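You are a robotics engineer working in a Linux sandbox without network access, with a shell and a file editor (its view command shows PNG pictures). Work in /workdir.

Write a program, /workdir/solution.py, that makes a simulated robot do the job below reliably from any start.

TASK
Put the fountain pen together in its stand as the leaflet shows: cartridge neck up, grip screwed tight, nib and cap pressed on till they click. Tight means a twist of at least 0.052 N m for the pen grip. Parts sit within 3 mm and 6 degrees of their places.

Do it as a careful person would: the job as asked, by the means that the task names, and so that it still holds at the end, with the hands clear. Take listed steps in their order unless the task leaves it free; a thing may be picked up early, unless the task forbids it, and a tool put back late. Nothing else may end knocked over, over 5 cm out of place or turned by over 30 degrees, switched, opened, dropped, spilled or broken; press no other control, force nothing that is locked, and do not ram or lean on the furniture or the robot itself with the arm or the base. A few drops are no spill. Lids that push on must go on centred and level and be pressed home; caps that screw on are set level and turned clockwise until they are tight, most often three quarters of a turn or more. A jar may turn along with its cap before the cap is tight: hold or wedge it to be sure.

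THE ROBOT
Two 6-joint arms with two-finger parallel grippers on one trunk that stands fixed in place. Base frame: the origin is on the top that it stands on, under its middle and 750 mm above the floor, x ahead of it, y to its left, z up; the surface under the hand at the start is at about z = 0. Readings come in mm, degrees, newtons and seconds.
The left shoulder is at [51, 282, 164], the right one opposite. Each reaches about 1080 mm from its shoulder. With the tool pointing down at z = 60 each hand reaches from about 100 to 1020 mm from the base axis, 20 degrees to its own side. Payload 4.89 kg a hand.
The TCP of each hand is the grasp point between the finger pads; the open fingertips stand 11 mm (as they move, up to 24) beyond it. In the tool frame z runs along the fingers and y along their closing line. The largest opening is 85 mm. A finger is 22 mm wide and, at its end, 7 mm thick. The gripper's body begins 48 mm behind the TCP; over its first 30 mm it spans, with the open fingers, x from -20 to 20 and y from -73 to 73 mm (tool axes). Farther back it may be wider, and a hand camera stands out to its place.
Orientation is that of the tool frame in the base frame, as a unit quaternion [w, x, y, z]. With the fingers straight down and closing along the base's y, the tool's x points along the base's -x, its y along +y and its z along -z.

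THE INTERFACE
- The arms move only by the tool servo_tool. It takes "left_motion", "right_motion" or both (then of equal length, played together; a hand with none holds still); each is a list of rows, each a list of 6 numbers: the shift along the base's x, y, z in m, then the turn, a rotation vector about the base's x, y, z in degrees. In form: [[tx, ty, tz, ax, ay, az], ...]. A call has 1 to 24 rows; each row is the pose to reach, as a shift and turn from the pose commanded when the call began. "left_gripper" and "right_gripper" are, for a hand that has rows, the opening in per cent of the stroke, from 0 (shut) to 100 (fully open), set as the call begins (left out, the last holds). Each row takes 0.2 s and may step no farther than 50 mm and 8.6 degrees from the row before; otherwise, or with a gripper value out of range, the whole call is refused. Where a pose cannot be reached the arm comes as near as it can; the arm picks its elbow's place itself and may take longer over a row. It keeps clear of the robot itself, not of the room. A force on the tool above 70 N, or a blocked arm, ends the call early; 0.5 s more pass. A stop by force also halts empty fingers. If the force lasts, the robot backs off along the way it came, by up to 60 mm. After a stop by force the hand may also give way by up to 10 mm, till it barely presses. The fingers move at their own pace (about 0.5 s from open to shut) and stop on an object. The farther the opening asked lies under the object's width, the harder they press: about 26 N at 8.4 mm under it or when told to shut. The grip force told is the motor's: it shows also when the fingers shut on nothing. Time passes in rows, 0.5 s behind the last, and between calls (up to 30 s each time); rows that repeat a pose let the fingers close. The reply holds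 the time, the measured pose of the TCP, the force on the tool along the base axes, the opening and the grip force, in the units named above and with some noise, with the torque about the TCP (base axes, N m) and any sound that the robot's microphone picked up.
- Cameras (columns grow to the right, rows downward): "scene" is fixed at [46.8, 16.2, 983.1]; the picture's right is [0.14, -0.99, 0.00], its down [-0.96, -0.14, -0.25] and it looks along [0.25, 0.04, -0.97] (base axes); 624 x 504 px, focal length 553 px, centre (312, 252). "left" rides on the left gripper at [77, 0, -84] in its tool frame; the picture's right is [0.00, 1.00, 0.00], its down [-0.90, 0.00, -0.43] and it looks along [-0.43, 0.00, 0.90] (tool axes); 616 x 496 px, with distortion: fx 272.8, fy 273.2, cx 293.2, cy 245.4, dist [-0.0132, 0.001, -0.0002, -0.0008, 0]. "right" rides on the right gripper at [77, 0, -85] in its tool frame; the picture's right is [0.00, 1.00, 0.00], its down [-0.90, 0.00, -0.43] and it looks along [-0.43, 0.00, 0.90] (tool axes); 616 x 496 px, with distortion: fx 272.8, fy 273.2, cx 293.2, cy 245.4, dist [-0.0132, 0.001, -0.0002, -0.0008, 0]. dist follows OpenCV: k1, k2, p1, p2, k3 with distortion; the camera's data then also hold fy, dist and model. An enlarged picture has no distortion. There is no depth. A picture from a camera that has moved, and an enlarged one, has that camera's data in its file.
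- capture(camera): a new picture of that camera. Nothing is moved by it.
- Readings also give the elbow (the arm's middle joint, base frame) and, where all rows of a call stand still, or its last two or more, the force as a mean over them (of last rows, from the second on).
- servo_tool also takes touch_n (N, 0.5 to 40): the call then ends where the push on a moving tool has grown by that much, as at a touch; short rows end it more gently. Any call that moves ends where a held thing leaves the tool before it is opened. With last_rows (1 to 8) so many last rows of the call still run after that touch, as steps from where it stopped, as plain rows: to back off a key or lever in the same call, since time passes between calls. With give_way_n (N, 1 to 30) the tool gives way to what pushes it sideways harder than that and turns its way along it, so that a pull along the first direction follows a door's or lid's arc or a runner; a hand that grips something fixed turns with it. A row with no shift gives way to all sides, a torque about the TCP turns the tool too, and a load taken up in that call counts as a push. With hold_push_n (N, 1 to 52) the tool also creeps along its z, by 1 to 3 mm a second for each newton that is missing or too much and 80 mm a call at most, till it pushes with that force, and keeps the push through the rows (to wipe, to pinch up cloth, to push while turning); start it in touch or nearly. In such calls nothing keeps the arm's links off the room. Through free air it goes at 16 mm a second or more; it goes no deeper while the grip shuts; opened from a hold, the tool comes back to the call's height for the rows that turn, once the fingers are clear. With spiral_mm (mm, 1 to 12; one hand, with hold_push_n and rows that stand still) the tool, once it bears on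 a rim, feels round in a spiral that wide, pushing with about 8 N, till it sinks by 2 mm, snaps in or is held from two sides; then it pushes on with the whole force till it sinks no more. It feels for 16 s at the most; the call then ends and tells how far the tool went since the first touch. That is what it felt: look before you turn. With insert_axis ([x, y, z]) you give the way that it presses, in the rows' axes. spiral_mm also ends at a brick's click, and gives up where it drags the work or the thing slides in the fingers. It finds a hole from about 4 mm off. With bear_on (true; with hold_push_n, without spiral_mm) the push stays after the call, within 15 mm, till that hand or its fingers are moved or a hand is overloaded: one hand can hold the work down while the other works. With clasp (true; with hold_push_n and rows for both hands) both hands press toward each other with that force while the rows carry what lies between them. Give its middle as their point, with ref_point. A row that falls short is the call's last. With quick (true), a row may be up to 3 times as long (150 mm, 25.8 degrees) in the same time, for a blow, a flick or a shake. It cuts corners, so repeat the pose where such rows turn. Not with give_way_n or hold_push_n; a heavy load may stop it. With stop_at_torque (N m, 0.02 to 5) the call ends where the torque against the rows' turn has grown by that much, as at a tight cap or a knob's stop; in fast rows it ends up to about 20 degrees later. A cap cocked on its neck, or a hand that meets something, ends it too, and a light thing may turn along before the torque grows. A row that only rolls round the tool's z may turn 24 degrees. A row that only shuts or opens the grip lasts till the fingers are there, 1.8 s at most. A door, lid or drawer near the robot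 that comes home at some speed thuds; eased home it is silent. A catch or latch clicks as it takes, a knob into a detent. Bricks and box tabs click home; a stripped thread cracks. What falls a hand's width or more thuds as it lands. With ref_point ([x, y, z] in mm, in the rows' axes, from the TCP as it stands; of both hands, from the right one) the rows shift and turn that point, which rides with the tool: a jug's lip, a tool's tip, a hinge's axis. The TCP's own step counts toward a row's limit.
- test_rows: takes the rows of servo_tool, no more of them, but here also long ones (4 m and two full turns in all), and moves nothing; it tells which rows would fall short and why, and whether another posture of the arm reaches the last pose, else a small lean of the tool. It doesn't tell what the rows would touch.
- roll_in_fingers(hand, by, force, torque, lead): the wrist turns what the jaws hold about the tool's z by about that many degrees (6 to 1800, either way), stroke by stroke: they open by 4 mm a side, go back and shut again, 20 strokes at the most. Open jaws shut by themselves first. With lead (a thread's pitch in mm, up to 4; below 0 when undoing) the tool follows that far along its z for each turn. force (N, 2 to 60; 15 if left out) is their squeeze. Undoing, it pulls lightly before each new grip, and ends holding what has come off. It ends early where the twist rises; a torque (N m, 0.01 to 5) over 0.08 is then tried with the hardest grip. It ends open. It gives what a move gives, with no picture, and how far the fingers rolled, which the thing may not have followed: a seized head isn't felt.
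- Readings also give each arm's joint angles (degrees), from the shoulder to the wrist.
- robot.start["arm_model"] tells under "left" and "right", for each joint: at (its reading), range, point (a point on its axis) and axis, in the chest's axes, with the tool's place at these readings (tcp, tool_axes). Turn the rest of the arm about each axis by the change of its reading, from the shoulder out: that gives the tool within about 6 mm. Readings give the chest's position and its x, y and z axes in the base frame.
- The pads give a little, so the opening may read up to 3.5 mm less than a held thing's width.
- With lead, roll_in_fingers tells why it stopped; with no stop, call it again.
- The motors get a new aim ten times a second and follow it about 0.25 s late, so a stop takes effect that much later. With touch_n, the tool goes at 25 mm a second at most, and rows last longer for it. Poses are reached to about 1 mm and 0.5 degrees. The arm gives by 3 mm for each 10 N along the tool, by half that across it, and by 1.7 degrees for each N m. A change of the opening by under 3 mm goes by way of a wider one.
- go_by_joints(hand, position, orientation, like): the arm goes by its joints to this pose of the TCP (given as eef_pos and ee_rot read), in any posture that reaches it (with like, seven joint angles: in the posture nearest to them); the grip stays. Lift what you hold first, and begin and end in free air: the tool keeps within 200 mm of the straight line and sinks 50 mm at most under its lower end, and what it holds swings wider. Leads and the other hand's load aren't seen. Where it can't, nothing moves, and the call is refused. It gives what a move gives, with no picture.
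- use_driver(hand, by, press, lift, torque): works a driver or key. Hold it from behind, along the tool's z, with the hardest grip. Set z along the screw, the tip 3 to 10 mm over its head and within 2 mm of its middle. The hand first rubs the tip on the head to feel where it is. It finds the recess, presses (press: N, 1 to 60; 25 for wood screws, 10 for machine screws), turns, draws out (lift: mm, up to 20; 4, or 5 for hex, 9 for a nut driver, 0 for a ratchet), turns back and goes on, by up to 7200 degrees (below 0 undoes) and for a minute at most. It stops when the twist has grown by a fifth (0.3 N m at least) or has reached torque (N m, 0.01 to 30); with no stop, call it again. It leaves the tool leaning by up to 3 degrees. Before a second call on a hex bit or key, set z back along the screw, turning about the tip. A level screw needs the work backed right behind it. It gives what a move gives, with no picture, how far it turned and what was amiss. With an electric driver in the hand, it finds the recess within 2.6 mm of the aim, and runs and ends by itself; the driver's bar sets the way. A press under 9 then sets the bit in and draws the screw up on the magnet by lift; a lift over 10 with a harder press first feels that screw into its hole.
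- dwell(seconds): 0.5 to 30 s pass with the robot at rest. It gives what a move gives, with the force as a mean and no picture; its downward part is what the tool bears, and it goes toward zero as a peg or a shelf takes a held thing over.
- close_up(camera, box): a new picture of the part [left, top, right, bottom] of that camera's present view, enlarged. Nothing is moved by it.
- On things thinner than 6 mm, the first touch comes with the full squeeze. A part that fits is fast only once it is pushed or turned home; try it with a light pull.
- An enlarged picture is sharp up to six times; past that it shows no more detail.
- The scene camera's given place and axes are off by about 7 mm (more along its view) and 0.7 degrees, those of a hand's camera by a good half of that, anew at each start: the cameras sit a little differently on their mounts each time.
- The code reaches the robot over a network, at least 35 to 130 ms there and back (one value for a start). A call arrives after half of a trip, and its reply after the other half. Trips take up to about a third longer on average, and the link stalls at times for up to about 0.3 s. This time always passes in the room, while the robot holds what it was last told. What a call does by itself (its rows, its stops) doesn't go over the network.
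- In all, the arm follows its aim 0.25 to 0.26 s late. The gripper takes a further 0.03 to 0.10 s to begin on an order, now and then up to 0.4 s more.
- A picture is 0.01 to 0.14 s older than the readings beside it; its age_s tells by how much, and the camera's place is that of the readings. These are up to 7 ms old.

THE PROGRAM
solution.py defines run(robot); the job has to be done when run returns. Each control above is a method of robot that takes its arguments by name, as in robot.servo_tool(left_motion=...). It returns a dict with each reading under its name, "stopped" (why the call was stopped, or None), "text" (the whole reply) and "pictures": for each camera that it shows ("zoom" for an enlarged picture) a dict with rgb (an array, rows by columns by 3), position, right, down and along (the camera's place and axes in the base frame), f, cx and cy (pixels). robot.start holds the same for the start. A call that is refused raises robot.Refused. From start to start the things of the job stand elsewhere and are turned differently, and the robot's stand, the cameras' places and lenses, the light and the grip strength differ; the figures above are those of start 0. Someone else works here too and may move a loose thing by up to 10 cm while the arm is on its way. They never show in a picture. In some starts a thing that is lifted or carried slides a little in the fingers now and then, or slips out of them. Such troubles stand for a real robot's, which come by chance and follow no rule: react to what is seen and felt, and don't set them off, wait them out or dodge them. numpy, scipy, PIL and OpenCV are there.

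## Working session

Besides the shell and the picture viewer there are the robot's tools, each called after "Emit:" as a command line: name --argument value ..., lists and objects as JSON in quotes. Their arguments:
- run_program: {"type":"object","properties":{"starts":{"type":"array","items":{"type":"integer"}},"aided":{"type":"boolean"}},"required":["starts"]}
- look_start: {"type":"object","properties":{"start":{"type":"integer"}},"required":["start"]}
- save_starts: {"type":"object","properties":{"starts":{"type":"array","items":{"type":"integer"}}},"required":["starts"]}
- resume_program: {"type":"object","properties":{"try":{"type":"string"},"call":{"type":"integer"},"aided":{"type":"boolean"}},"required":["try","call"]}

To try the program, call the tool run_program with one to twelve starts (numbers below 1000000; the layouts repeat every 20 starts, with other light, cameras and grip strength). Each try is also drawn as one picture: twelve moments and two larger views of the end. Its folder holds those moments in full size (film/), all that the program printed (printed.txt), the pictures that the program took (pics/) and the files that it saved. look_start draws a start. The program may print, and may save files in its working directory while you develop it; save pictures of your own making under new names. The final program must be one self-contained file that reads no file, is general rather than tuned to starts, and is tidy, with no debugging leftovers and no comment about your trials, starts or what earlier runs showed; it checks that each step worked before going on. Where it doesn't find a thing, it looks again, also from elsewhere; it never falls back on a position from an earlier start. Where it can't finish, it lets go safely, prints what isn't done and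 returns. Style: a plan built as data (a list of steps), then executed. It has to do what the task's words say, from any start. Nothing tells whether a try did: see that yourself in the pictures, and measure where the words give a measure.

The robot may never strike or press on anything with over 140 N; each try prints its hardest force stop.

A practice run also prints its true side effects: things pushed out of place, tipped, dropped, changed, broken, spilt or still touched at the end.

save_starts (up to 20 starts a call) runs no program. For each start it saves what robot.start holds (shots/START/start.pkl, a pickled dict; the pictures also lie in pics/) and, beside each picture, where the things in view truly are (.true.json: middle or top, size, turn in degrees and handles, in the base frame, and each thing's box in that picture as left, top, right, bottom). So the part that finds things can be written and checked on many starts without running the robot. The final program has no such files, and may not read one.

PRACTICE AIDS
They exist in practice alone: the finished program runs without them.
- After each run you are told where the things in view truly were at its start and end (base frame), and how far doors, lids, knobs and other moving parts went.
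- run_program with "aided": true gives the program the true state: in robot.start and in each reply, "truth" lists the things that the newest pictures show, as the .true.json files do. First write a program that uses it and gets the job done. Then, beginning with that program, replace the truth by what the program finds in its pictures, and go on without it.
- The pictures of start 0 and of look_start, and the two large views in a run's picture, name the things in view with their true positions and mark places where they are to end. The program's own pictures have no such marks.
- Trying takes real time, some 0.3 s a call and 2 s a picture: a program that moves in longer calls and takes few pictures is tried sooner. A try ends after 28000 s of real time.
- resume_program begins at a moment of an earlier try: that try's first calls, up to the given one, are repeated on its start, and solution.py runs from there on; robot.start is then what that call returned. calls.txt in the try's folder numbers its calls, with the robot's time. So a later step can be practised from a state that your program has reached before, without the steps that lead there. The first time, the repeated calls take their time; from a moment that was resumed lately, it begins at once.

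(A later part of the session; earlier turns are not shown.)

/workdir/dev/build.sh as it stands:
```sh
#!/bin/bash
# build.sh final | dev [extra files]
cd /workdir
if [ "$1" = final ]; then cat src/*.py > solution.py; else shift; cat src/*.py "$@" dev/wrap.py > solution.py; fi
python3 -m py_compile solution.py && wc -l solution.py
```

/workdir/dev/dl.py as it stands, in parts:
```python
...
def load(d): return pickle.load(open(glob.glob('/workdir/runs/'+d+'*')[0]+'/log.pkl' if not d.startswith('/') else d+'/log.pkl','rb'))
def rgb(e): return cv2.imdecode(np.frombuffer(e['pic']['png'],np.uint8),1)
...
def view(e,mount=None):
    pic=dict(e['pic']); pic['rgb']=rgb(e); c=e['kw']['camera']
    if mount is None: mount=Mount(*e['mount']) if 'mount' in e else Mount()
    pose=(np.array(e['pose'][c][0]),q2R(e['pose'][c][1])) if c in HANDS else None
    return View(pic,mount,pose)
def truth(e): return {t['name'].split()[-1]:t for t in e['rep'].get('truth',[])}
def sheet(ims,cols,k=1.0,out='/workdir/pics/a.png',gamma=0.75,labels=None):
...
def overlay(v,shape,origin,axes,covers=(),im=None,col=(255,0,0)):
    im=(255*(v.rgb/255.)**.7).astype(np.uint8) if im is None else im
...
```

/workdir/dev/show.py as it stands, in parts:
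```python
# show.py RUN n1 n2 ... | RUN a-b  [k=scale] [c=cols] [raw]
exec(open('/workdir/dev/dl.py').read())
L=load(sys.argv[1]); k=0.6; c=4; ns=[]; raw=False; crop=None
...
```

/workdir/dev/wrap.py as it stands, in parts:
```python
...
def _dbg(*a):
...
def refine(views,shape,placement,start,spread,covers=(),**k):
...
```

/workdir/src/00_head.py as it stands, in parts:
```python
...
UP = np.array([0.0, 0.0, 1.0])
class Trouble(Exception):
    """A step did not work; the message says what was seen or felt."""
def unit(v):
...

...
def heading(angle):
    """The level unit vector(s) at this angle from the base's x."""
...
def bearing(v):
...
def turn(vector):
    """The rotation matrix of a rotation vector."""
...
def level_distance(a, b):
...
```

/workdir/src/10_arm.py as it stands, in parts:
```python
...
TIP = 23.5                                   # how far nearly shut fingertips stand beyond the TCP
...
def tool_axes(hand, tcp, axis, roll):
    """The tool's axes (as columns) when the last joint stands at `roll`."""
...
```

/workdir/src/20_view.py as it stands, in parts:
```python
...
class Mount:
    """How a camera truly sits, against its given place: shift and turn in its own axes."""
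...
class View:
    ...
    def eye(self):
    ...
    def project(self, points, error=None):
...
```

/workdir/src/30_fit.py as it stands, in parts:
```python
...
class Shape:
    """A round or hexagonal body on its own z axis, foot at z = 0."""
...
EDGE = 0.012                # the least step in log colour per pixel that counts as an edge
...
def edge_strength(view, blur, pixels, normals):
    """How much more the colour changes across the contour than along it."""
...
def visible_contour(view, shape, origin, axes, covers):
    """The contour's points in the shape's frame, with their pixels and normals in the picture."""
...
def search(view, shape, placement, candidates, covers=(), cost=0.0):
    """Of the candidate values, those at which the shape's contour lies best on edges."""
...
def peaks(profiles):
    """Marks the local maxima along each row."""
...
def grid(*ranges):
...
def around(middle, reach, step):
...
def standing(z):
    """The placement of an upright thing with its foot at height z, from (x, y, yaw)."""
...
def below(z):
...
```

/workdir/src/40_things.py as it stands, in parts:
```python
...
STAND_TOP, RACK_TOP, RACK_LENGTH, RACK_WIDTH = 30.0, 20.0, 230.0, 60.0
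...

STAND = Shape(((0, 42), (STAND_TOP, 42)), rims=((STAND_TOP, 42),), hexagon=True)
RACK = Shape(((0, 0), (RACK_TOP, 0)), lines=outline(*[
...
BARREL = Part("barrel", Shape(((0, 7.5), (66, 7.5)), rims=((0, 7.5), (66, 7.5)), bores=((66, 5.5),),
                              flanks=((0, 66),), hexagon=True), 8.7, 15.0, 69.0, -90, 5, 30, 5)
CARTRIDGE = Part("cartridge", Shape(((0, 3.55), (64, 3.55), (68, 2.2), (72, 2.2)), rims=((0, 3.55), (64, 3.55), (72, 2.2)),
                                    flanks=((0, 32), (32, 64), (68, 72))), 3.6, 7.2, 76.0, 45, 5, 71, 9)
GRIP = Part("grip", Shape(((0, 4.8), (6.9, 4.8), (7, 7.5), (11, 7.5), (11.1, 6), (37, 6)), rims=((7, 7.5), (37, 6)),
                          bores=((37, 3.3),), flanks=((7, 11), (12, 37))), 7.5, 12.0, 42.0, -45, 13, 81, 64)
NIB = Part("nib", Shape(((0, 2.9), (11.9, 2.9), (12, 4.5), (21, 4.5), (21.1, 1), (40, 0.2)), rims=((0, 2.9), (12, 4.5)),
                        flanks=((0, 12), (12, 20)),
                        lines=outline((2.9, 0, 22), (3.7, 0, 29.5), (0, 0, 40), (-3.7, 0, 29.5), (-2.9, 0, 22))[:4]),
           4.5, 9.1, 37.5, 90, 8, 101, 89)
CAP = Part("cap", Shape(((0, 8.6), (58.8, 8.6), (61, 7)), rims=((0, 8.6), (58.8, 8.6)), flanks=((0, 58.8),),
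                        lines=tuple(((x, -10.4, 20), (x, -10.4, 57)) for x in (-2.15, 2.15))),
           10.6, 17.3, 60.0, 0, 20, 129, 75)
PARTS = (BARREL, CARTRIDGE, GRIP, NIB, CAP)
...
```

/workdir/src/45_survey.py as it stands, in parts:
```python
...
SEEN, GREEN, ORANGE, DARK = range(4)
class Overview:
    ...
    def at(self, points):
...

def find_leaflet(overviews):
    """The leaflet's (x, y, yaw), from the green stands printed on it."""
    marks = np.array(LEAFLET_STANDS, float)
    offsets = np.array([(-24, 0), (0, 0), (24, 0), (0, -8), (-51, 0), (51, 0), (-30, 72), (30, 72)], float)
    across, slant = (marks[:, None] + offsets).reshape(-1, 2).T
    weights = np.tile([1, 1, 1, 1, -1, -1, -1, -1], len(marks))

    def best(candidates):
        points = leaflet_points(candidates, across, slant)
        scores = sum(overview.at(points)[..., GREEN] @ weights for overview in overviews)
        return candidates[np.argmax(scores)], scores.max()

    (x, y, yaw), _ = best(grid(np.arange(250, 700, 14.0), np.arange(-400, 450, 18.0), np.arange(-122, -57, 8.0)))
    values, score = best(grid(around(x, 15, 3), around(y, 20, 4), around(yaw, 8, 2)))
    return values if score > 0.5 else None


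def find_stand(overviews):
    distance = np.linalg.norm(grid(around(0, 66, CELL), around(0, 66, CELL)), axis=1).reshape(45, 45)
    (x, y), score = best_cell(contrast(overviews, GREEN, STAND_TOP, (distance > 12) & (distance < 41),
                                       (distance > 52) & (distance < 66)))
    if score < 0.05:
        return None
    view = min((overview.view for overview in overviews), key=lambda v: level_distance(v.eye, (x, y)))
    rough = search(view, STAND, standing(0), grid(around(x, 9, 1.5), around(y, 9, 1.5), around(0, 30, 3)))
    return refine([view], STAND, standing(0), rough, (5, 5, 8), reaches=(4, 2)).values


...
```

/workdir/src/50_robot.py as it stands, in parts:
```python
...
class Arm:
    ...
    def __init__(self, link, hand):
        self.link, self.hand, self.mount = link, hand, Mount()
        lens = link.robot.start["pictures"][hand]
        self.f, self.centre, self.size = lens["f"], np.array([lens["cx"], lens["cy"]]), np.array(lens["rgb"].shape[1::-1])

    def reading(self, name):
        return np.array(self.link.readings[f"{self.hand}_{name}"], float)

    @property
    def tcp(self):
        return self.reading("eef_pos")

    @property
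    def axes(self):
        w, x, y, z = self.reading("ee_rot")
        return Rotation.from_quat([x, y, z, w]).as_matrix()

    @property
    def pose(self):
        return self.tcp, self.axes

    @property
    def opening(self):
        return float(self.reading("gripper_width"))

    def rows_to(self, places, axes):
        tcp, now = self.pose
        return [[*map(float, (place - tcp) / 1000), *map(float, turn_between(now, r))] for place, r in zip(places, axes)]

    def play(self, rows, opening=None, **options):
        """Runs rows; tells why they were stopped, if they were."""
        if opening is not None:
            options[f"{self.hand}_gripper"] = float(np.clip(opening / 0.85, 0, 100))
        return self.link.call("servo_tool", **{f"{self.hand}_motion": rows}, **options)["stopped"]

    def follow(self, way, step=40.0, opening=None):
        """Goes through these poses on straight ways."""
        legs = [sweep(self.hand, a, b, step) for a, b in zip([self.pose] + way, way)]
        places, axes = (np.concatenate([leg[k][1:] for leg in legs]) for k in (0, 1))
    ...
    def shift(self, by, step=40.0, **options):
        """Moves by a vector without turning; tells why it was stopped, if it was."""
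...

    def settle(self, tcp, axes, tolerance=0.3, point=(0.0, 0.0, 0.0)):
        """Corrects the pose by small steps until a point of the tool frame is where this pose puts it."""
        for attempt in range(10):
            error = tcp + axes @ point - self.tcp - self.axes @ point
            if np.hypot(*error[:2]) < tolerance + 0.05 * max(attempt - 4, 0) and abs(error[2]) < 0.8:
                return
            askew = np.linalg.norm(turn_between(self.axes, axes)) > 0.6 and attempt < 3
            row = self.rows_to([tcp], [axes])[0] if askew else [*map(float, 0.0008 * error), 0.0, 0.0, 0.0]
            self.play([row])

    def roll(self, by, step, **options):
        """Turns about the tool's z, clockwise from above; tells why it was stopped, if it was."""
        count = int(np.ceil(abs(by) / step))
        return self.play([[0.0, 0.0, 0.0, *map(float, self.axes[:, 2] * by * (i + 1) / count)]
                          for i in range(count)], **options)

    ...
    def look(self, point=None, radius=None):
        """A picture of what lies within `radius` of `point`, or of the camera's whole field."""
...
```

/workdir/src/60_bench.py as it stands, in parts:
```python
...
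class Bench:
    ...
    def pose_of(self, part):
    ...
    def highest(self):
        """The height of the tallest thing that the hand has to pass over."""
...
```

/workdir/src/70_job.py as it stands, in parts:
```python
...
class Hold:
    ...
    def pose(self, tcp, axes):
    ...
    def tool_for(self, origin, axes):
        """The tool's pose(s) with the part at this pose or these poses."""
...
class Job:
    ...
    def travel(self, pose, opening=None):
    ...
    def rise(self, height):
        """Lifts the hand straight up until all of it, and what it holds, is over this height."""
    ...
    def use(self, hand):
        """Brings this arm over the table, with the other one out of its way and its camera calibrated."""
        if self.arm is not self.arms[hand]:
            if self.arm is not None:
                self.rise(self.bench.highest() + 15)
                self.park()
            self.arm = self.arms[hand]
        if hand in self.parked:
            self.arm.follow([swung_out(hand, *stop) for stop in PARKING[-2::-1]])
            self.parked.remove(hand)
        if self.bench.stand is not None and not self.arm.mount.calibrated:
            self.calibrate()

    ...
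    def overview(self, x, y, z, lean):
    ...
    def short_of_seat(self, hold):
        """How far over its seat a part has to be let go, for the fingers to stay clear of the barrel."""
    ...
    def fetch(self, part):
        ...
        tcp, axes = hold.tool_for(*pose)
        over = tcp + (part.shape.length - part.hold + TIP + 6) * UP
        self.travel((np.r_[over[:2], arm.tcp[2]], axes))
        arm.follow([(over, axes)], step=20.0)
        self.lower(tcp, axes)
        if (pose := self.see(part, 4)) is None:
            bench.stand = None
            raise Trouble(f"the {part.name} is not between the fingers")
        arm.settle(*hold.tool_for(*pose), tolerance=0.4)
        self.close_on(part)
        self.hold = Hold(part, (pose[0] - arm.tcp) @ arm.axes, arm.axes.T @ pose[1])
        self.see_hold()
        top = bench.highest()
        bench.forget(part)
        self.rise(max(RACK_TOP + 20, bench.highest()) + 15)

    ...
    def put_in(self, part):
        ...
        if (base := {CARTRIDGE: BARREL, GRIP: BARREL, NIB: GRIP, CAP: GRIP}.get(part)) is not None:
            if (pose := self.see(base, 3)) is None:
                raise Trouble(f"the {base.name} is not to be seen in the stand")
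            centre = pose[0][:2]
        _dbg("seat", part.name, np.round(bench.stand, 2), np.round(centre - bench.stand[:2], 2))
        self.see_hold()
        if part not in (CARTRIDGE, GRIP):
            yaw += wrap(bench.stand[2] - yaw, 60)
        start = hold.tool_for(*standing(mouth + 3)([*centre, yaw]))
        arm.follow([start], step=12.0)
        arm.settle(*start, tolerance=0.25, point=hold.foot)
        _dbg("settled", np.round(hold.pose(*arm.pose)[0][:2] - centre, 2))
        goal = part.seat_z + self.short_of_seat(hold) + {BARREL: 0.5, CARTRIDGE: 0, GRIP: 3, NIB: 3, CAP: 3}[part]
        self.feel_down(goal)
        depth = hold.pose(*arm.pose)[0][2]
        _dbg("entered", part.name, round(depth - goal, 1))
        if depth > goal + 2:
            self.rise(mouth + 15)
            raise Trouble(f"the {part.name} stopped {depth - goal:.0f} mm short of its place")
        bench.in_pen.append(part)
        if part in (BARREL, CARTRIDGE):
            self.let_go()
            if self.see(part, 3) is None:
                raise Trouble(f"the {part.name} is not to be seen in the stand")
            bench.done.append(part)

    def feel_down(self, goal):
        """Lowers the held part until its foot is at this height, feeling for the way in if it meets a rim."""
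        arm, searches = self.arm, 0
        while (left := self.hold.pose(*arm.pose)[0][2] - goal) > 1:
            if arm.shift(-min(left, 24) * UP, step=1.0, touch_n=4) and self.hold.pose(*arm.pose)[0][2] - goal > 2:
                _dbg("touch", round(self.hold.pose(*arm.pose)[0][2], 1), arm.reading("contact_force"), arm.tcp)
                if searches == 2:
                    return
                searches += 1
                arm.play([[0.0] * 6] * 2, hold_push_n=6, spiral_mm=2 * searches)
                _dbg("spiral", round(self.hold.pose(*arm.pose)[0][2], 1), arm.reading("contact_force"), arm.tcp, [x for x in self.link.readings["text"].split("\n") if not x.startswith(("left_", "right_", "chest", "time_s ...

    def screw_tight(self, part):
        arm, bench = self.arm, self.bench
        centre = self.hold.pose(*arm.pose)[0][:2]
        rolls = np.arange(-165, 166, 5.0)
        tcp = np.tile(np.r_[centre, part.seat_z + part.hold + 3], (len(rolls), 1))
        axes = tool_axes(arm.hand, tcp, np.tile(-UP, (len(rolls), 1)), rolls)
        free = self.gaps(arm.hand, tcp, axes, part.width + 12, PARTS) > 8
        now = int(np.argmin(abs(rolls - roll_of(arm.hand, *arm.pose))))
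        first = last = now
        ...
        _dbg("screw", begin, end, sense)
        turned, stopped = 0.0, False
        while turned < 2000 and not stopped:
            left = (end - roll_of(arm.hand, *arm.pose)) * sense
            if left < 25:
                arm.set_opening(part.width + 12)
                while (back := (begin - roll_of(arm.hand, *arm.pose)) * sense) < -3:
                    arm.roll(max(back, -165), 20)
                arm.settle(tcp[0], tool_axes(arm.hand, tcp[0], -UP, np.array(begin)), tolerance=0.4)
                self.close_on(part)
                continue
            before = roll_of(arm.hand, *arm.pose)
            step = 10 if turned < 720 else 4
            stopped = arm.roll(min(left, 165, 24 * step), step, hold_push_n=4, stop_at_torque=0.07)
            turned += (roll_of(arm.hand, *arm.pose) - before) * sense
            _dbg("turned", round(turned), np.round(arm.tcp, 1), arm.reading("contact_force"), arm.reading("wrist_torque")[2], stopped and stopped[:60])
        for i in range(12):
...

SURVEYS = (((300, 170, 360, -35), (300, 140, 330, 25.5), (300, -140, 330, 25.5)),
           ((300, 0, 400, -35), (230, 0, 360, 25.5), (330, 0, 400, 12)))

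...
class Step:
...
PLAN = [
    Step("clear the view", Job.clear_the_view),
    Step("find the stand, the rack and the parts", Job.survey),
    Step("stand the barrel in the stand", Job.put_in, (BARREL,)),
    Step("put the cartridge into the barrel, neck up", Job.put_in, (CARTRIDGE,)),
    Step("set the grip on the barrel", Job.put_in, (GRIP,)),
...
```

View /workdir/pics/a.png

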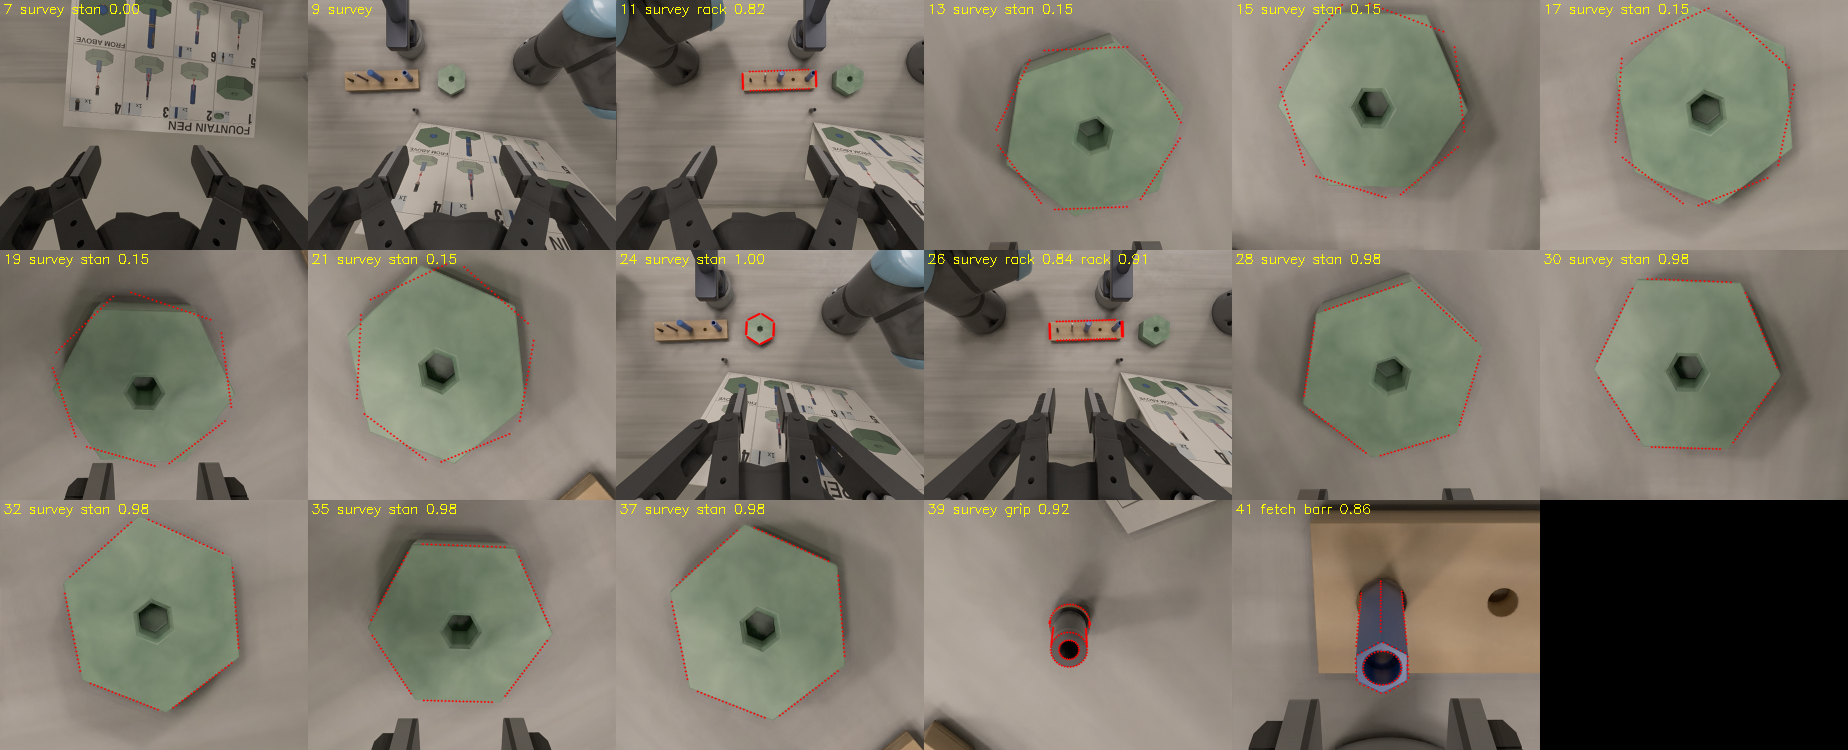

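```bash
cd /workdir; python3 - <<'E'
p='src/45_survey.py'; s=open(p).read()
s=s.replace('view = min((overview.view for overview in overviews), key=lambda v: level_distance(v.eye, (x, y)))','view = best_view(overviews, x, y)')
s=s.replace('''def find_leaflet(''','''def best_view(overviews, x, y):
    """The picture that shows most of this place, from most nearly above."""
    patch = grid(around(x, 45, 15), around(y, 45, 15), [RACK_TOP])[None]
    return max(overviews, key=lambda o: 1000 * o.at(patch)[..., SEEN].mean() - level_distance(o.view.eye, (x, y))).view


def find_leaflet(''')
open(p,'w').write(s)

p='src/50_robot.py'; s=open(p).read()
a=s.index('    def settle('); b=s.index('    def roll(')
s=s[:a]+'''    def settle(self, tcp, tolerance=0.45):
        """Nudges the TCP until it reads as at this place; the joints stick, so each stop scatters."""
        for attempt in range(8):
            error = tcp - self.tcp
            if np.hypot(*error[:2]) < tolerance + 0.04 * attempt and abs(error[2]) < 0.9:
                return
            self.shift(error * (0.8 if attempt == 0 else 0.5))

'''+s[b:]
open(p,'w').write(s)

p='src/70_job.py'; s=open(p).read()
s=s.replace("arm.settle(*hold.tool_for(*pose), tolerance=0.4)","arm.settle(hold.tool_for(*pose)[0])")
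s=s.replace("arm.settle(tcp[0], tool_axes(arm.hand, tcp[0], -UP, np.array(begin)), tolerance=0.4)","arm.settle(tcp[0])")
s=s.replace("(300, 170, 360, -35)","(300, 170, 380, -25)").replace("(300, 0, 400, -35)","(300, 0, 420, -25)")
a=s.index('        start = hold.tool_for(*standing(mouth + 3)'); b=s.index('        bench.in_pen.append(part)')
s=s[:a]+'''        arm.follow([hold.tool_for(*standing(mouth + 9)([*centre, yaw]))], step=12.0)
        goal = part.seat_z + self.short_of_seat(hold) + {BARREL: 0.5, CARTRIDGE: 0, GRIP: 3, NIB: 3, CAP: 3}[part]
        if not self.feel_in(centre, mouth, goal):
            depth = self.foot[2]
            self.rise(mouth + 15)
            raise Trouble(f"the {part.name} stopped {depth - goal:.0f} mm short of its place")
'''+s[b:]
a=s.index('    def feel_down'); b=s.index('    def screw_tight')
s=s[:a]+'''    @property
    def foot(self):
        return self.hold.pose(*self.arm.pose)[0]

    def feel_in(self, centre, mouth, goal):
        """Lowers the held part's foot to the goal height.  Where it meets a rim, it is lifted and
        set down again a little to the side, in a widening pattern."""
        arm, part = self.arm, self.hold.part
        for gain, z in zip((1, 0.5, 0.35), np.linspace(mouth + 6, max(part.entry_z + 2.5, goal), 3)):
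            error = centre - self.foot[:2]
            arm.shift(np.r_[gain * error, min(z - self.foot[2], -1)], step=3.0, touch_n=4)
        aim = centre
        for tap in range(40):
            while (left := self.foot[2] - goal) > 1 and not arm.shift(-min(left, 24) * UP, step=1.0, touch_n=8 if part is BARREL else 3):
                pass
            _dbg("tap", part.name, tap, np.round(self.foot[2], 1), np.round(np.r_[self.foot[:2] - centre, 0] @ arm.axes, 2)[:2])
            if self.foot[2] - goal < 2:
                return True
            last, aim = aim, centre + 0.17 * np.sqrt(tap) * heading(137.5 * tap)[:2]
            arm.play([[0, 0, 0.002, 0, 0, 0], [*map(float, (0.35 * (last - self.foot[:2]) + aim - last) / 1000), 0.0025, 0, 0, 0]])
        return False

'''+s[b:]
open(p,'w').write(s)
E
cat > dev/x2.py <<'E'
def _orbit(job,xy,z,tag):
    arm=job.arm; note=_NOTE[0]; _NOTE[0]='dim '+tag
    for roll in (-135,-45,45,135):
        tcp=np.r_[xy,job.bench.highest()+TIP+8]; R=tool_axes(arm.hand,tcp,-UP,np.array(float(roll)))
        job.travel((tcp,R),opening=60); arm.look(np.r_[xy,z],30)
    _NOTE[0]=note
_sv=Job.survey; _lg=Job.let_go
def _survey(s):
    _sv(s)
    for p in PARTS:
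        o=s.bench.pose_of(p)[0]; _orbit(s,o[:2],o[2]+p.shape.length*.6,p.name)
def _letgo(s):
    p=s.hold.part; _lg(s); _orbit(s,s.bench.stand[:2],p.seat_z+p.shape.length*.7,'pen '+p.name)
Job.survey=_survey; Job.let_go=_letgo
PLAN[1]=Step('find',Job.survey)
E
dev/build.sh dev dev/x2.py
```

```text
1433 solution.py
```

Emit:
run_program --starts '[24,29]' --aided true

```text
start 24: the program ran to its end; ended at 529 s after 317 calls; force stops 0; side effects: none; picture: runs/013_start24/film.png
truly, at the start (base frame, mm): pen stand middle [275.0, 204.0, 15.0], turned -28.0 degrees; pen barrel middle [240.0, -45.0, 38.0], turned -101.0 degrees; pen grip middle [167.0, 135.0, 19.0], turned 16.0 degrees; pen cap middle [221.0, -134.0, 51.0], turned -101.0 degrees; fountain pen leaflet middle [509.0, 163.0, 133.0], turned -91.0 degrees; pen parts rack middle [222.0, -134.0, 17.0], turned -101.0 degrees
truly, at the end (base frame, mm): pen stand middle [275.0, 204.0, 15.0], turned -28.0 degrees; pen barrel middle [275.0, 204.0, 38.0], turned -88.0 degrees; pen grip middle [275.0, 204.0, 83.0], turned 16.0 degrees; pen cap middle [274.0, 204.0, 106.0], turned -88.0 degrees
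The pen is put together.

start 29: the program ran to its end; ended at 551 s after 325 calls; force stops 0; side effects: none; picture: runs/013_start29/film.png
truly, at the start (base frame, mm): pen stand middle [49.0, 192.0, 15.0], turned 87.0 degrees; pen barrel middle [191.0, -1.0, 38.0], turned -99.0 degrees; pen grip middle [255.0, -151.0, 19.0], turned -27.0 degrees; pen cap middle [175.0, -90.0, 51.0], turned -99.0 degrees; fountain pen leaflet middle [397.0, 263.0, 133.0], turned -88.0 degrees
truly, at the end (base frame, mm): pen stand middle [49.0, 193.0, 15.0], turned 83.0 degrees; pen barrel middle [49.0, 193.0, 38.0], turned -97.0 degrees; pen grip middle [49.0, 193.0, 83.0], turned 17.0 degrees; pen cap middle [48.0, 193.0, 106.0], turned -97.0 degrees
The pen is put together.
```

```bash
cd /workdir; for k in 24 29; do echo == $k; grep "tap\|hold\|seat" runs/013_start$k/dbg.txt | cut -d' ' -f3- | cut -c1-130; done
```

```text
== 24
hold barrel [ 0.12 -0.13  0.   -0.12 -0.07  4.26] 0.82
seat barrel [275.22 203.91 -27.19] [0. 0.]
hold barrel [-0.49  0.66  0.    0.4   0.34 -3.68] 0.86
tap barrel 0 5.1 [-0.52 -0.52]
hold cartridge [ 0.16 -0.53  0.    0.07 -0.18 -0.02] 0.76
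seat cartridge [274.83 203.54 -26.98] [0.15 0.08]
hold cartridge [-0.38 -0.11  0.    0.01  0.35 -0.11] 0.86
tap cartridge 0 22.0 [0.26 0.37]
hold grip [-0.23  0.3  -0.    0.42  0.28  0.02] 0.91
seat grip [275.12 203.71 -27.11] [-0.   -0.28]
hold grip [ 0.21  0.   -0.   -0.04 -0.12  0.  ] 0.95
tap grip 0 67.4 [-0.39 -0.23]
hold nib [ 0.23  0.16 -0.    0.09  0.57  1.16] 0.75
seat nib [275.01 203.83 -27.44] [0.58 0.07]
hold nib [-0.2   0.73  0.    1.3   0.07  3.25] 0.62
tap nib 0 92.5 [ 0.74 -1.07]
hold cap [-0.68  0.62  0.    0.46  0.05  0.01] 0.75
seat cap [275.04 204.15 -27.53] [ 0.2  -0.09]
hold cap [-0.11  0.23  0.    0.12  0.11  0.12] 0.94
tap cap 0 77.2 [-0.48  0.05]
== 29
hold barrel [ 0.14  0.    0.   -0.39 -0.03  2.16] 0.8
seat barrel [ 50.04 192.29  26.99] [0. 0.]
hold barrel [-0.79  1.69  0.    0.98  0.26 -3.51] 0.83
tap barrel 0 6.2 [-1.28 -0.05]
hold cartridge [ 0.26 -0.13 -0.    0.31 -0.12 -0.  ] 0.75
seat cartridge [ 49.32 192.02  27.05] [0.25 0.34]
hold cartridge [ 0.02 -0.01  0.   -0.03  0.03  0.01] 0.83
tap cartridge 0 19.9 [-0.77 -0.35]
hold grip [ 0.25 -0.24  0.   -0.25  0.22  0.01] 0.57
seat grip [ 49.33 192.24  27.07] [0.07 0.05]
hold grip [-0.36  0.26  0.    0.35  0.45  0.03] 0.79
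tap grip 0 67.3 [-1.18  0.1 ]
hold nib [ 0.22 -0.12 -0.    0.07  0.07  2.23] 0.76
seat nib [ 49.78 192.78  23.28] [-0.09  0.34]
hold nib [0.09 0.06 0.   0.55 0.65 3.6 ] 0.54
tap nib 0 92.7 [0.05 0.39]
hold cap [-0.15  0.55  0.    0.48  0.67 -0.03] 0.78
seat cap [ 49.85 192.57  23.29] [ 0.25 -0.12]
hold cap [ 0.08  0.59  0.    0.01 -0.03  0.18] 0.84
tap cap 0 77.6 [-1.56 -0.46]
```

```bash
cd /workdir; cat > dev/t_rim.py <<'E'
exec(open('/workdir/dev/dl.py').read())
from scipy.ndimage import maximum_filter
def rimscan(vs,origin,shape,h0,r0,dh=2.0,dr=1.0,arc='near'):
    H=np.arange(h0-dh,h0+dh+.01,.1); Rr=np.arange(max(r0-dr,.5),r0+dr+.01,.05); S=np.zeros((len(H),len(Rr)))
    for v in vs:
        b=bearing(v.eye-origin); an=b+(np.arange(-85,86,5.) if arc=='near' else np.arange(0,360,8.))
        for i,h in enumerate(H):
            P=origin+Rr[:,None,None]*heading(an)+h*UP; px=v.project(P); t=v.project(P+.2*heading(an+90))-px
            n=unit(t)@np.array([[0.,1],[-1,0]]); s=edge_strength(v,1.2,px,n); S[i]+=(s/(s+.06)).mean(1)/len(vs)
    m=(S==maximum_filter(S,(7,7)))
    o=sorted([(round(S[i,j],2),round(H[i],1),round(Rr[j],2)) for i,j in zip(*np.nonzero(m))],reverse=True)[:3]
    return [tuple(map(float,x)) for x in o]
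ims=[]
for d in ('013_start24','013_start29'):
    L=load(d)
    for tag,p,z,R in (('barrel',BARREL,5,[(66,5.5,'all')]),('cartridge',CARTRIDGE,5,[(72,2.2,'all'),(64,3.55,'near'),(68,2.2,'near')]),('grip',GRIP,0,[(37,6,'all'),(37,3.3,'all'),(7,7.5,'near'),(10,7.5,'near')]),('nib',NIB,8,[(12,4.5,'near'),(21,4.5,'all')]),('cap',CAP,20,[(0,8.6,'near'),(3.5,8.6,'near'),(58.8,8.6,'all'),(61,7,'all')]),
        ('pen barrel',BARREL,5,[(66,5.5,'all')]),('pen cartridge',CARTRIDGE,9,[(72,2.2,'all')]),('pen grip',GRIP,64,[(37,6,'all'),(37,3.3,'all'),(7,7.5,'near')]),('pen nib',NIB,89,[(12,4.5,'near'),(21,4.5,'all')]),('pen cap',CAP,75,[(0,8.6,'near'),(58.8,8.6,'all'),(61,7,'all')])):
        E=[e for e in L if 'pic' in e and e['note']=='dim '+tag]; m=[e['mount'] for e in L if 'mount' in e][-1]; vs=[view(e,Mount(*m)) for e in E]
        T=truth(E[0]); c=np.mean([v.pose[0] for v in vs],0); yaw=T[p.name]['yaw'] if p.name in T else T['stand']['yaw']
        cov=[below(20 if p is not GRIP and 'pen' not in tag else {'pen cartridge':71}.get(tag,30 if 'pen' in tag else -1))]
        r=search(vs[0],p.shape,standing(z),grid(around(c[0],9,.4),around(c[1],9,.4),[yaw]),cov)
        f=refine(vs,p.shape,standing(z),r,(2,2,5),cov,reaches=(10,6,3,2))
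        one=[(refine([v],p.shape,standing(z),f.values,(2,2,5),cov).origin-f.origin)@v.pose[1] for v in vs]
        print(d[-2:],tag,'%.2f'%f.support,'bias',np.round(np.mean(one,0)[:2],2),'|',*[rimscan(vs,f.origin,p.shape,h,rr,arc=a)[:2] for h,rr,a in R])
        if 'nib' in tag and d[-1]=='4':
            for v in vs:
                im=overlay(v,p.shape,f.origin,f.axes,cov); x,y=v.project(f.origin+26*UP).astype(int); ims.append(cv2.resize(im[max(y-130,0):y+130,x-80:x+80],None,fx=1.4,fy=1.4))
sheet(ims,8,1,gamma=1)
E
python3 dev/t_rim.py
```

```text
24 barrel 0.60 bias [-0.32  0.15] | [(0.64, 66.7, 5.55), (0.37, 64.8, 6.5)]
24 cartridge 0.60 bias [-0.6   0.13] | [(0.5, 73.0, 2.15)] [(0.7, 65.0, 3.6)] [(0.1, 70.0, 1.2), (0.08, 70.0, 2.3)]
24 grip 0.52 bias [-0.38  0.07] | [(0.64, 37.7, 5.95), (0.26, 35.5, 6.85)] [(0.57, 37.8, 3.3), (0.25, 35.5, 2.5)] [(0.65, 7.9, 7.15), (0.62, 9.0, 6.95)] [(0.72, 11.5, 7.45), (0.65, 8.0, 7.2)]
24 nib 0.54 bias [-0.25 -0.05] | [(0.44, 12.2, 3.95), (0.22, 12.4, 5.4)] [(0.39, 22.5, 4.15), (0.39, 21.9, 4.05)]
24 cap 0.50 bias [-0.48  0.11] | [(0.73, 1.8, 8.2), (0.73, 1.4, 8.1)] [(0.75, 5.5, 8.45), (0.73, 1.8, 8.2)] [(0.64, 59.8, 8.6), (0.24, 60.8, 7.6)] [(0.52, 61.9, 6.95), (0.28, 60.7, 8.0)]
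24 pen barrel 0.56 bias [-0.43  0.11] | [(0.63, 66.8, 5.55), (0.36, 64.7, 6.5)]
24 pen cartridge 0.50 bias [-0.4   0.03] | [(0.51, 72.4, 2.35), (0.18, 71.4, 3.05)]
24 pen grip 0.44 bias [-0.7   0.02] | [(0.7, 38.0, 5.9), (0.25, 35.0, 5.45)] [(0.74, 38.1, 3.3), (0.18, 35.2, 4.3)] [(0.8, 8.0, 7.3), (0.61, 9.0, 6.5)]
24 pen nib 0.39 bias [-0.1   0.08] | [(0.47, 14.0, 5.45), (0.38, 11.8, 4.5)] [(0.34, 22.5, 3.65), (0.31, 23.0, 4.25)]
24 pen cap 0.49 bias [-0.77  0.07] | [(0.73, 2.0, 8.1), (0.61, -2.0, 7.6)] [(0.66, 60.2, 8.6)] [(0.53, 62.3, 6.95), (0.29, 61.3, 8.0)]
29 barrel 0.53 bias [-0.4  -0.05] | [(0.68, 66.8, 5.5), (0.38, 64.9, 6.5)]
29 cartridge 0.61 bias [-0.55 -0.02] | [(0.43, 73.2, 2.1), (0.42, 72.6, 2.3)] [(0.65, 64.8, 3.5), (0.23, 62.0, 3.55)] [(0.11, 70.0, 1.2), (0.09, 66.0, 3.2)]
29 grip 0.37 bias [-0.39 -0.08] | [(0.68, 37.7, 5.95), (0.28, 35.3, 6.95)] [(0.53, 37.8, 3.35), (0.28, 35.3, 2.35)] [(0.66, 7.1, 7.05), (0.63, 9.0, 6.75)] [(0.75, 11.3, 7.35), (0.66, 8.0, 7.35)]
29 nib 0.47 bias [-0.08  0.02] | [(0.39, 12.1, 3.7), (0.32, 11.8, 4.5)] [(0.35, 23.0, 4.25), (0.35, 22.0, 3.8)]
29 cap 0.44 bias [-0.57 -0.21] | [(0.69, 2.0, 8.15), (0.69, 0.8, 8.0)] [(0.69, 4.7, 8.45), (0.69, 2.4, 8.3)] [(0.47, 59.6, 8.7)] [(0.38, 62.3, 6.85), (0.33, 59.9, 8.0)]
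29 pen barrel 0.46 bias [-0.56 -0.13] | [(0.65, 67.0, 5.5), (0.36, 65.2, 6.45)]
29 pen cartridge 0.43 bias [-0.62 -0.1 ] | [(0.41, 72.8, 2.2), (0.16, 71.2, 3.2)]
29 pen grip 0.34 bias [-0.83 -0.16] | [(0.6, 38.2, 5.9), (0.27, 35.0, 5.55)] [(0.64, 38.3, 3.3), (0.19, 35.6, 4.3)] [(0.77, 8.1, 7.25), (0.59, 9.0, 6.5)]
29 pen nib 0.40 bias [-0.08  0.05] | [(0.5, 14.0, 5.5), (0.5, 13.2, 5.3)] [(0.33, 22.4, 3.7), (0.21, 21.7, 4.8)]
29 pen cap 0.51 bias [-0.82  0.  ] | [(0.73, 2.0, 8.2)] [(0.64, 60.2, 8.6)] [(0.52, 62.3, 6.95), (0.29, 61.2, 8.0)]
```

View /workdir/pics/a.png

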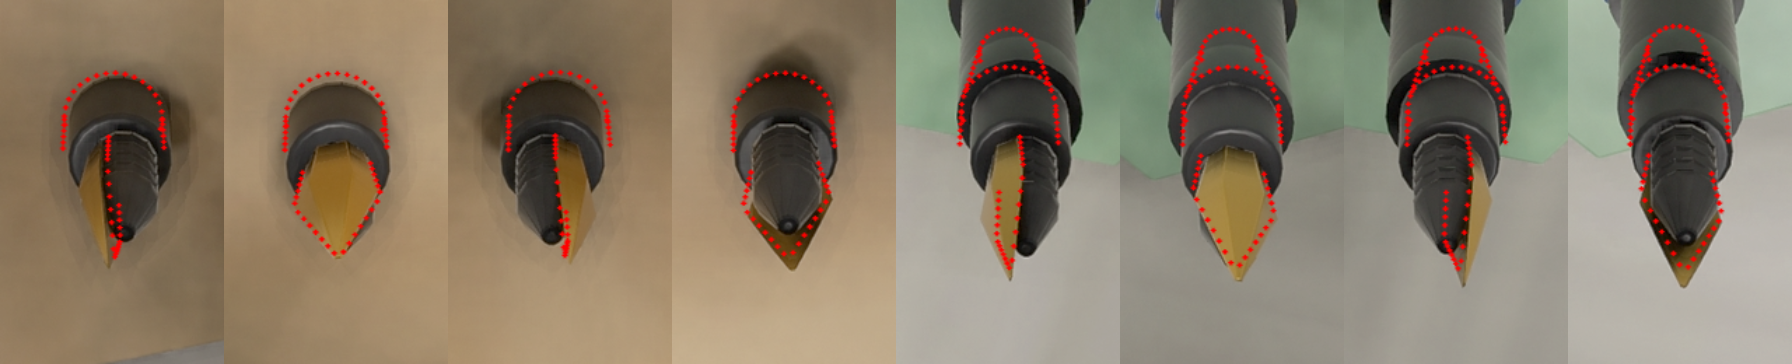

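```bash
cd /workdir; cat > dev/t_cal.py <<'E'
exec(open('/workdir/dev/dl.py').read())
def edges(v,shape,o,R,cov=()):
    local,px,n=visible_contour(v,shape,o,R,cov); off=np.arange(-4,4.1,.1)
    s=edge_strength(v,1.2,px[:,None]+off[:,None]*n[:,None],n[:,None]); b=np.argmax(s*peaks(s)*np.exp(-.5*(off/3)**2),1); g=(b>0)&(s.max(1)>EDGE)
    return v,local[g],(px+off[b,None]*n)[g],n[g]
for d in ('013_start24','013_start29'):
    L=load(d); m=[e['mount'] for e in L if 'mount' in e][-1]; M=Mount(m[0].copy(),m[1])
    E=[e for e in L if 'pic' in e and 'calibrate' in e['stack']]; f=E[0]['fits'][-1]
    groups=[(f['origin'],[edges(view(e,M),STAND,f['origin'],f['axes']) for e in E],f['axes'])]
    for tag,h,r in (('grip',37,3.3),('barrel',71,5.5),('pen barrel',71,5.5),('pen grip',101,3.3)):
        vs=[view(e,M) for e in L if 'pic' in e and e['note']=='dim '+tag]; c=np.mean([v.pose[0] for v in vs],0)
        sh=Shape(((0,0),(1,0)),bores=((0,r),)); z=h+.9
        r0=search(vs[0],sh,standing(z),grid(around(c[0],9,.2),around(c[1],9,.2),[0.])); g=refine(vs,sh,standing(z),r0,(2,2,1))
        groups.append((g.origin,[edges(v,sh,g.origin,np.eye(3)) for v in vs],np.eye(3)))
    def res(x,use):
        out=[]
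        for k,(o,obs,R) in enumerate(groups):
            if k not in use: continue
            p=x[7+4*k:11+4*k]
            for v,l,at,n in obs: out.append(np.sum((v.project(o+p[:3]+(l*[1+p[3],1+p[3],1])@(turn([0,0,x[6]*(k==0)])@R).T,x[:6])-at)*n,1))
        pr=np.zeros(len(x)); pr[9]=100*x[9]; pr[7:]+=.001*x[7:]
        return np.r_[np.concatenate(out),pr]
    for use in ((0,),(0,1,2,3,4)):
        x=least_squares(res,np.r_[M.error,np.zeros(21)],args=(use,),loss='soft_l1',f_scale=.4).x
        print(d,np.round(x[:6]-M.error,2),'half width %.2f'%(42*(1+x[10])),'dz',np.round(x[13::4]+.9,2),'scale',np.round(x[14::4],3),'rms %.2f'%np.median(abs(res(x,use))))
E
python3 dev/t_cal.py; python3 - <<'E'
exec(open('/workdir/dev/dl.py').read())
L=load('013_start24'); E=[e for e in L if 'pic' in e and 'calibrate' in e['stack']]
ims=[]
for e in E[:4]:
    px=e['fits'][-1]['px']; im=(255*(rgb(e)/255.)**.7).astype(np.uint8)
    for i in (np.argmin(px[:,1]),np.argmax(px[:,1])):
        x,y=px[i].astype(int); c=cv2.resize(np.pad(im,((30,30),(30,30),(0,0)))[y+10:y+50,x:x+60],None,fx=4,fy=4,interpolation=cv2.INTER_CUBIC)
        for p in px: cv2.circle(c,(int((p[0]-x+30.5)*4),int((p[1]-y+20.5)*4)),2,(255,0,0),-1)
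        ims.append(c)
sheet(ims,4,1,gamma=1)
E
```

```text
013_start24 [ 0.07 -0.13  0.77  0.01  0.   -0.07] half width 41.82 dz [0.9 0.9 0.9 0.9] scale [0. 0. 0. 0.] rms 0.30
013_start24 [-0.05 -0.16  0.66  0.    0.01  0.01] half width 41.85 dz [0.41 0.29 0.47 0.62] scale [ 0.004  0.006  0.007 -0.004] rms 0.42
013_start29 [ 0.39 -0.02  0.9   0.04 -0.1   0.06] half width 41.82 dz [0.9 0.9 0.9 0.9] scale [0. 0. 0. 0.] rms 0.32
013_start29 [ 0.29 -0.01  0.8   0.04 -0.08  0.03] half width 41.84 dz [0.54 0.43 0.69 0.65] scale [ 0.006  0.001 -0.    -0.008] rms 0.42
```

View /workdir/pics/a.png

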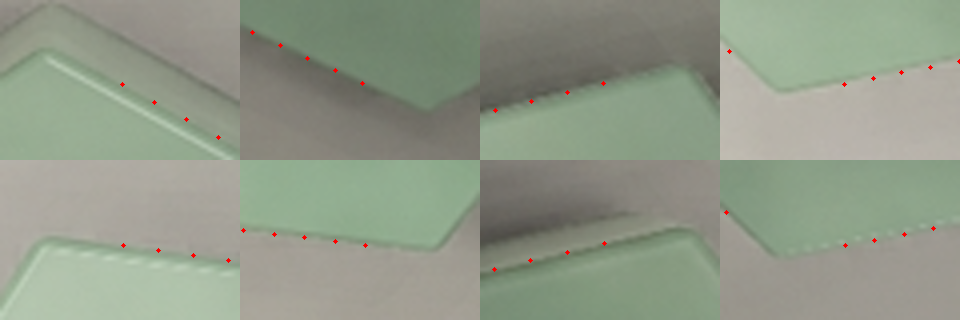

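```bash
cd /workdir; sed -i 's/rims=((STAND_TOP, 42),), hexagon=True)/rims=((29.5, 41.85),), hexagon=True)/; s/^STAND = Shape(((0, 42), (STAND_TOP, 42)),/STAND = Shape(((0, 41.85), (29.5, 41.85)),/' src/40_things.py
cat >> dev/dl.py <<'E'
def recal(L,hand='right'):
    E=[e for e in L if 'pic' in e and 'calibrate' in e['stack'] and e['kw']['camera']==hand][-5:]; M=Mount(E[0]['mount'][0].copy(),E[0]['mount'][1]); f=E[0]['fits'][-1]
    refine([view(e,M) for e in E],STAND,standing(0),[*f['origin'][:2],bearing(f['axes'][:,0])],(8,8,5),reaches=(5,3,2),calibrate=True); return M
E
python3 - <<'E'
s=open('/workdir/dev/t_rim.py').read()
s=s.replace("    L=load(d)\n","    L=load(d); M=recal(L)\n").replace("view(e,Mount(*m))","view(e,M)").replace("if 'nib' in tag and d[-1]=='4':","if tag in('cap','grip') and d[-1]=='4':").replace("f.origin+26*UP","f.origin+(10 if tag=='cap' else 18)*UP")
open('/workdir/dev/t_rim.py','w').write(s)
E
python3 dev/t_rim.py
```

```text
24 barrel 0.54 bias [0.11 0.16] | [(0.64, 65.8, 5.55), (0.44, 67.6, 6.5)]
24 cartridge 0.63 bias [-0.02  0.17] | [(0.47, 72.0, 2.15)] [(0.68, 64.0, 3.6), (0.01, 66.0, 2.55)] [(0.25, 70.0, 1.4), (0.11, 70.0, 2.3)]
24 grip 0.73 bias [0.03 0.1 ] | [(0.67, 36.9, 5.9)] [(0.61, 37.0, 3.3), (0.05, 36.8, 2.3)] [(0.67, 9.0, 7.0), (0.66, 6.9, 7.15)] [(0.73, 10.6, 7.4), (0.65, 8.0, 7.45)]
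24 nib 0.42 bias [-0.02  0.05] | [(0.48, 12.3, 4.35), (0.23, 11.3, 5.15)] [(0.39, 21.3, 4.15)]
24 cap 0.61 bias [-0.02  0.17] | [(0.74, 1.2, 8.3), (0.74, 0.7, 8.15)] [(0.76, 5.1, 8.55), (0.73, 1.5, 8.4)] [(0.65, 58.8, 8.6), (0.26, 59.8, 7.6)] [(0.52, 60.9, 6.95), (0.3, 59.8, 8.0)]
24 pen barrel 0.63 bias [-0.    0.14] | [(0.63, 66.0, 5.55), (0.44, 67.8, 6.45)]
24 pen cartridge 0.67 bias [0.19 0.06] | [(0.51, 71.4, 2.3), (0.17, 70.3, 3.15)]
24 pen grip 0.82 bias [-0.1   0.05] | [(0.69, 37.1, 5.9), (0.21, 35.0, 5.0)] [(0.74, 37.2, 3.3), (0.31, 39.0, 4.3)] [(0.8, 6.9, 7.2), (0.69, 9.0, 6.85)]
24 pen nib 0.43 bias [ 0.07 -0.01] | [(0.47, 13.4, 5.5), (0.37, 10.5, 4.9)] [(0.33, 23.0, 4.45), (0.33, 21.6, 3.7)]
24 pen cap 0.59 bias [-0.33  0.13] | [(0.73, 1.8, 8.3), (0.73, 1.3, 8.1)] [(0.65, 59.3, 8.55), (0.26, 60.4, 7.6)] [(0.51, 61.4, 6.95), (0.3, 60.3, 8.0)]
29 barrel 0.62 bias [0.07 0.03] | [(0.68, 65.9, 5.5), (0.44, 67.6, 6.4)]
29 cartridge 0.65 bias [-0.06  0.06] | [(0.43, 72.3, 2.1), (0.43, 71.8, 2.3)] [(0.65, 64.0, 3.55), (0.02, 66.0, 2.55)] [(0.19, 70.0, 1.4), (0.11, 70.0, 2.3)]
29 grip 0.80 bias [ 0.   -0.03] | [(0.69, 36.9, 5.9)] [(0.54, 37.0, 3.35)] [(0.7, 9.0, 7.0), (0.66, 6.2, 7.0)] [(0.75, 10.6, 7.35), (0.64, 8.0, 7.55)]
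29 nib 0.52 bias [0.04 0.07] | [(0.38, 11.2, 3.65), (0.31, 11.0, 4.55)] [(0.36, 22.7, 4.35), (0.35, 21.2, 3.75)]
29 cap 0.61 bias [-0.08 -0.13] | [(0.72, 1.3, 8.25), (0.71, 0.0, 8.0)] [(0.74, 5.1, 8.55), (0.71, 1.5, 8.3)] [(0.64, 58.8, 8.55), (0.29, 60.0, 7.6)] [(0.49, 60.9, 6.95), (0.3, 59.7, 8.0)]
29 pen barrel 0.64 bias [-0.1  -0.06] | [(0.67, 66.1, 5.45), (0.46, 68.0, 6.45)]
29 pen cartridge 0.63 bias [ 0.02 -0.03] | [(0.44, 71.9, 2.2), (0.15, 70.3, 3.15)]
29 pen grip 0.68 bias [-0.23 -0.06] | [(0.64, 37.3, 5.9), (0.22, 35.0, 5.0)] [(0.69, 37.3, 3.3), (0.28, 39.0, 4.3)] [(0.78, 7.7, 7.4), (0.67, 9.0, 6.65)]
29 pen nib 0.43 bias [0.04 0.02] | [(0.5, 12.9, 5.5), (0.5, 12.1, 5.2)] [(0.32, 21.1, 4.0), (0.31, 22.2, 3.6)]
29 pen cap 0.61 bias [-0.28  0.08] | [(0.73, 1.7, 8.35)] [(0.64, 59.2, 8.55), (0.24, 60.2, 7.6)] [(0.53, 61.4, 6.95), (0.3, 60.3, 8.0)]
```

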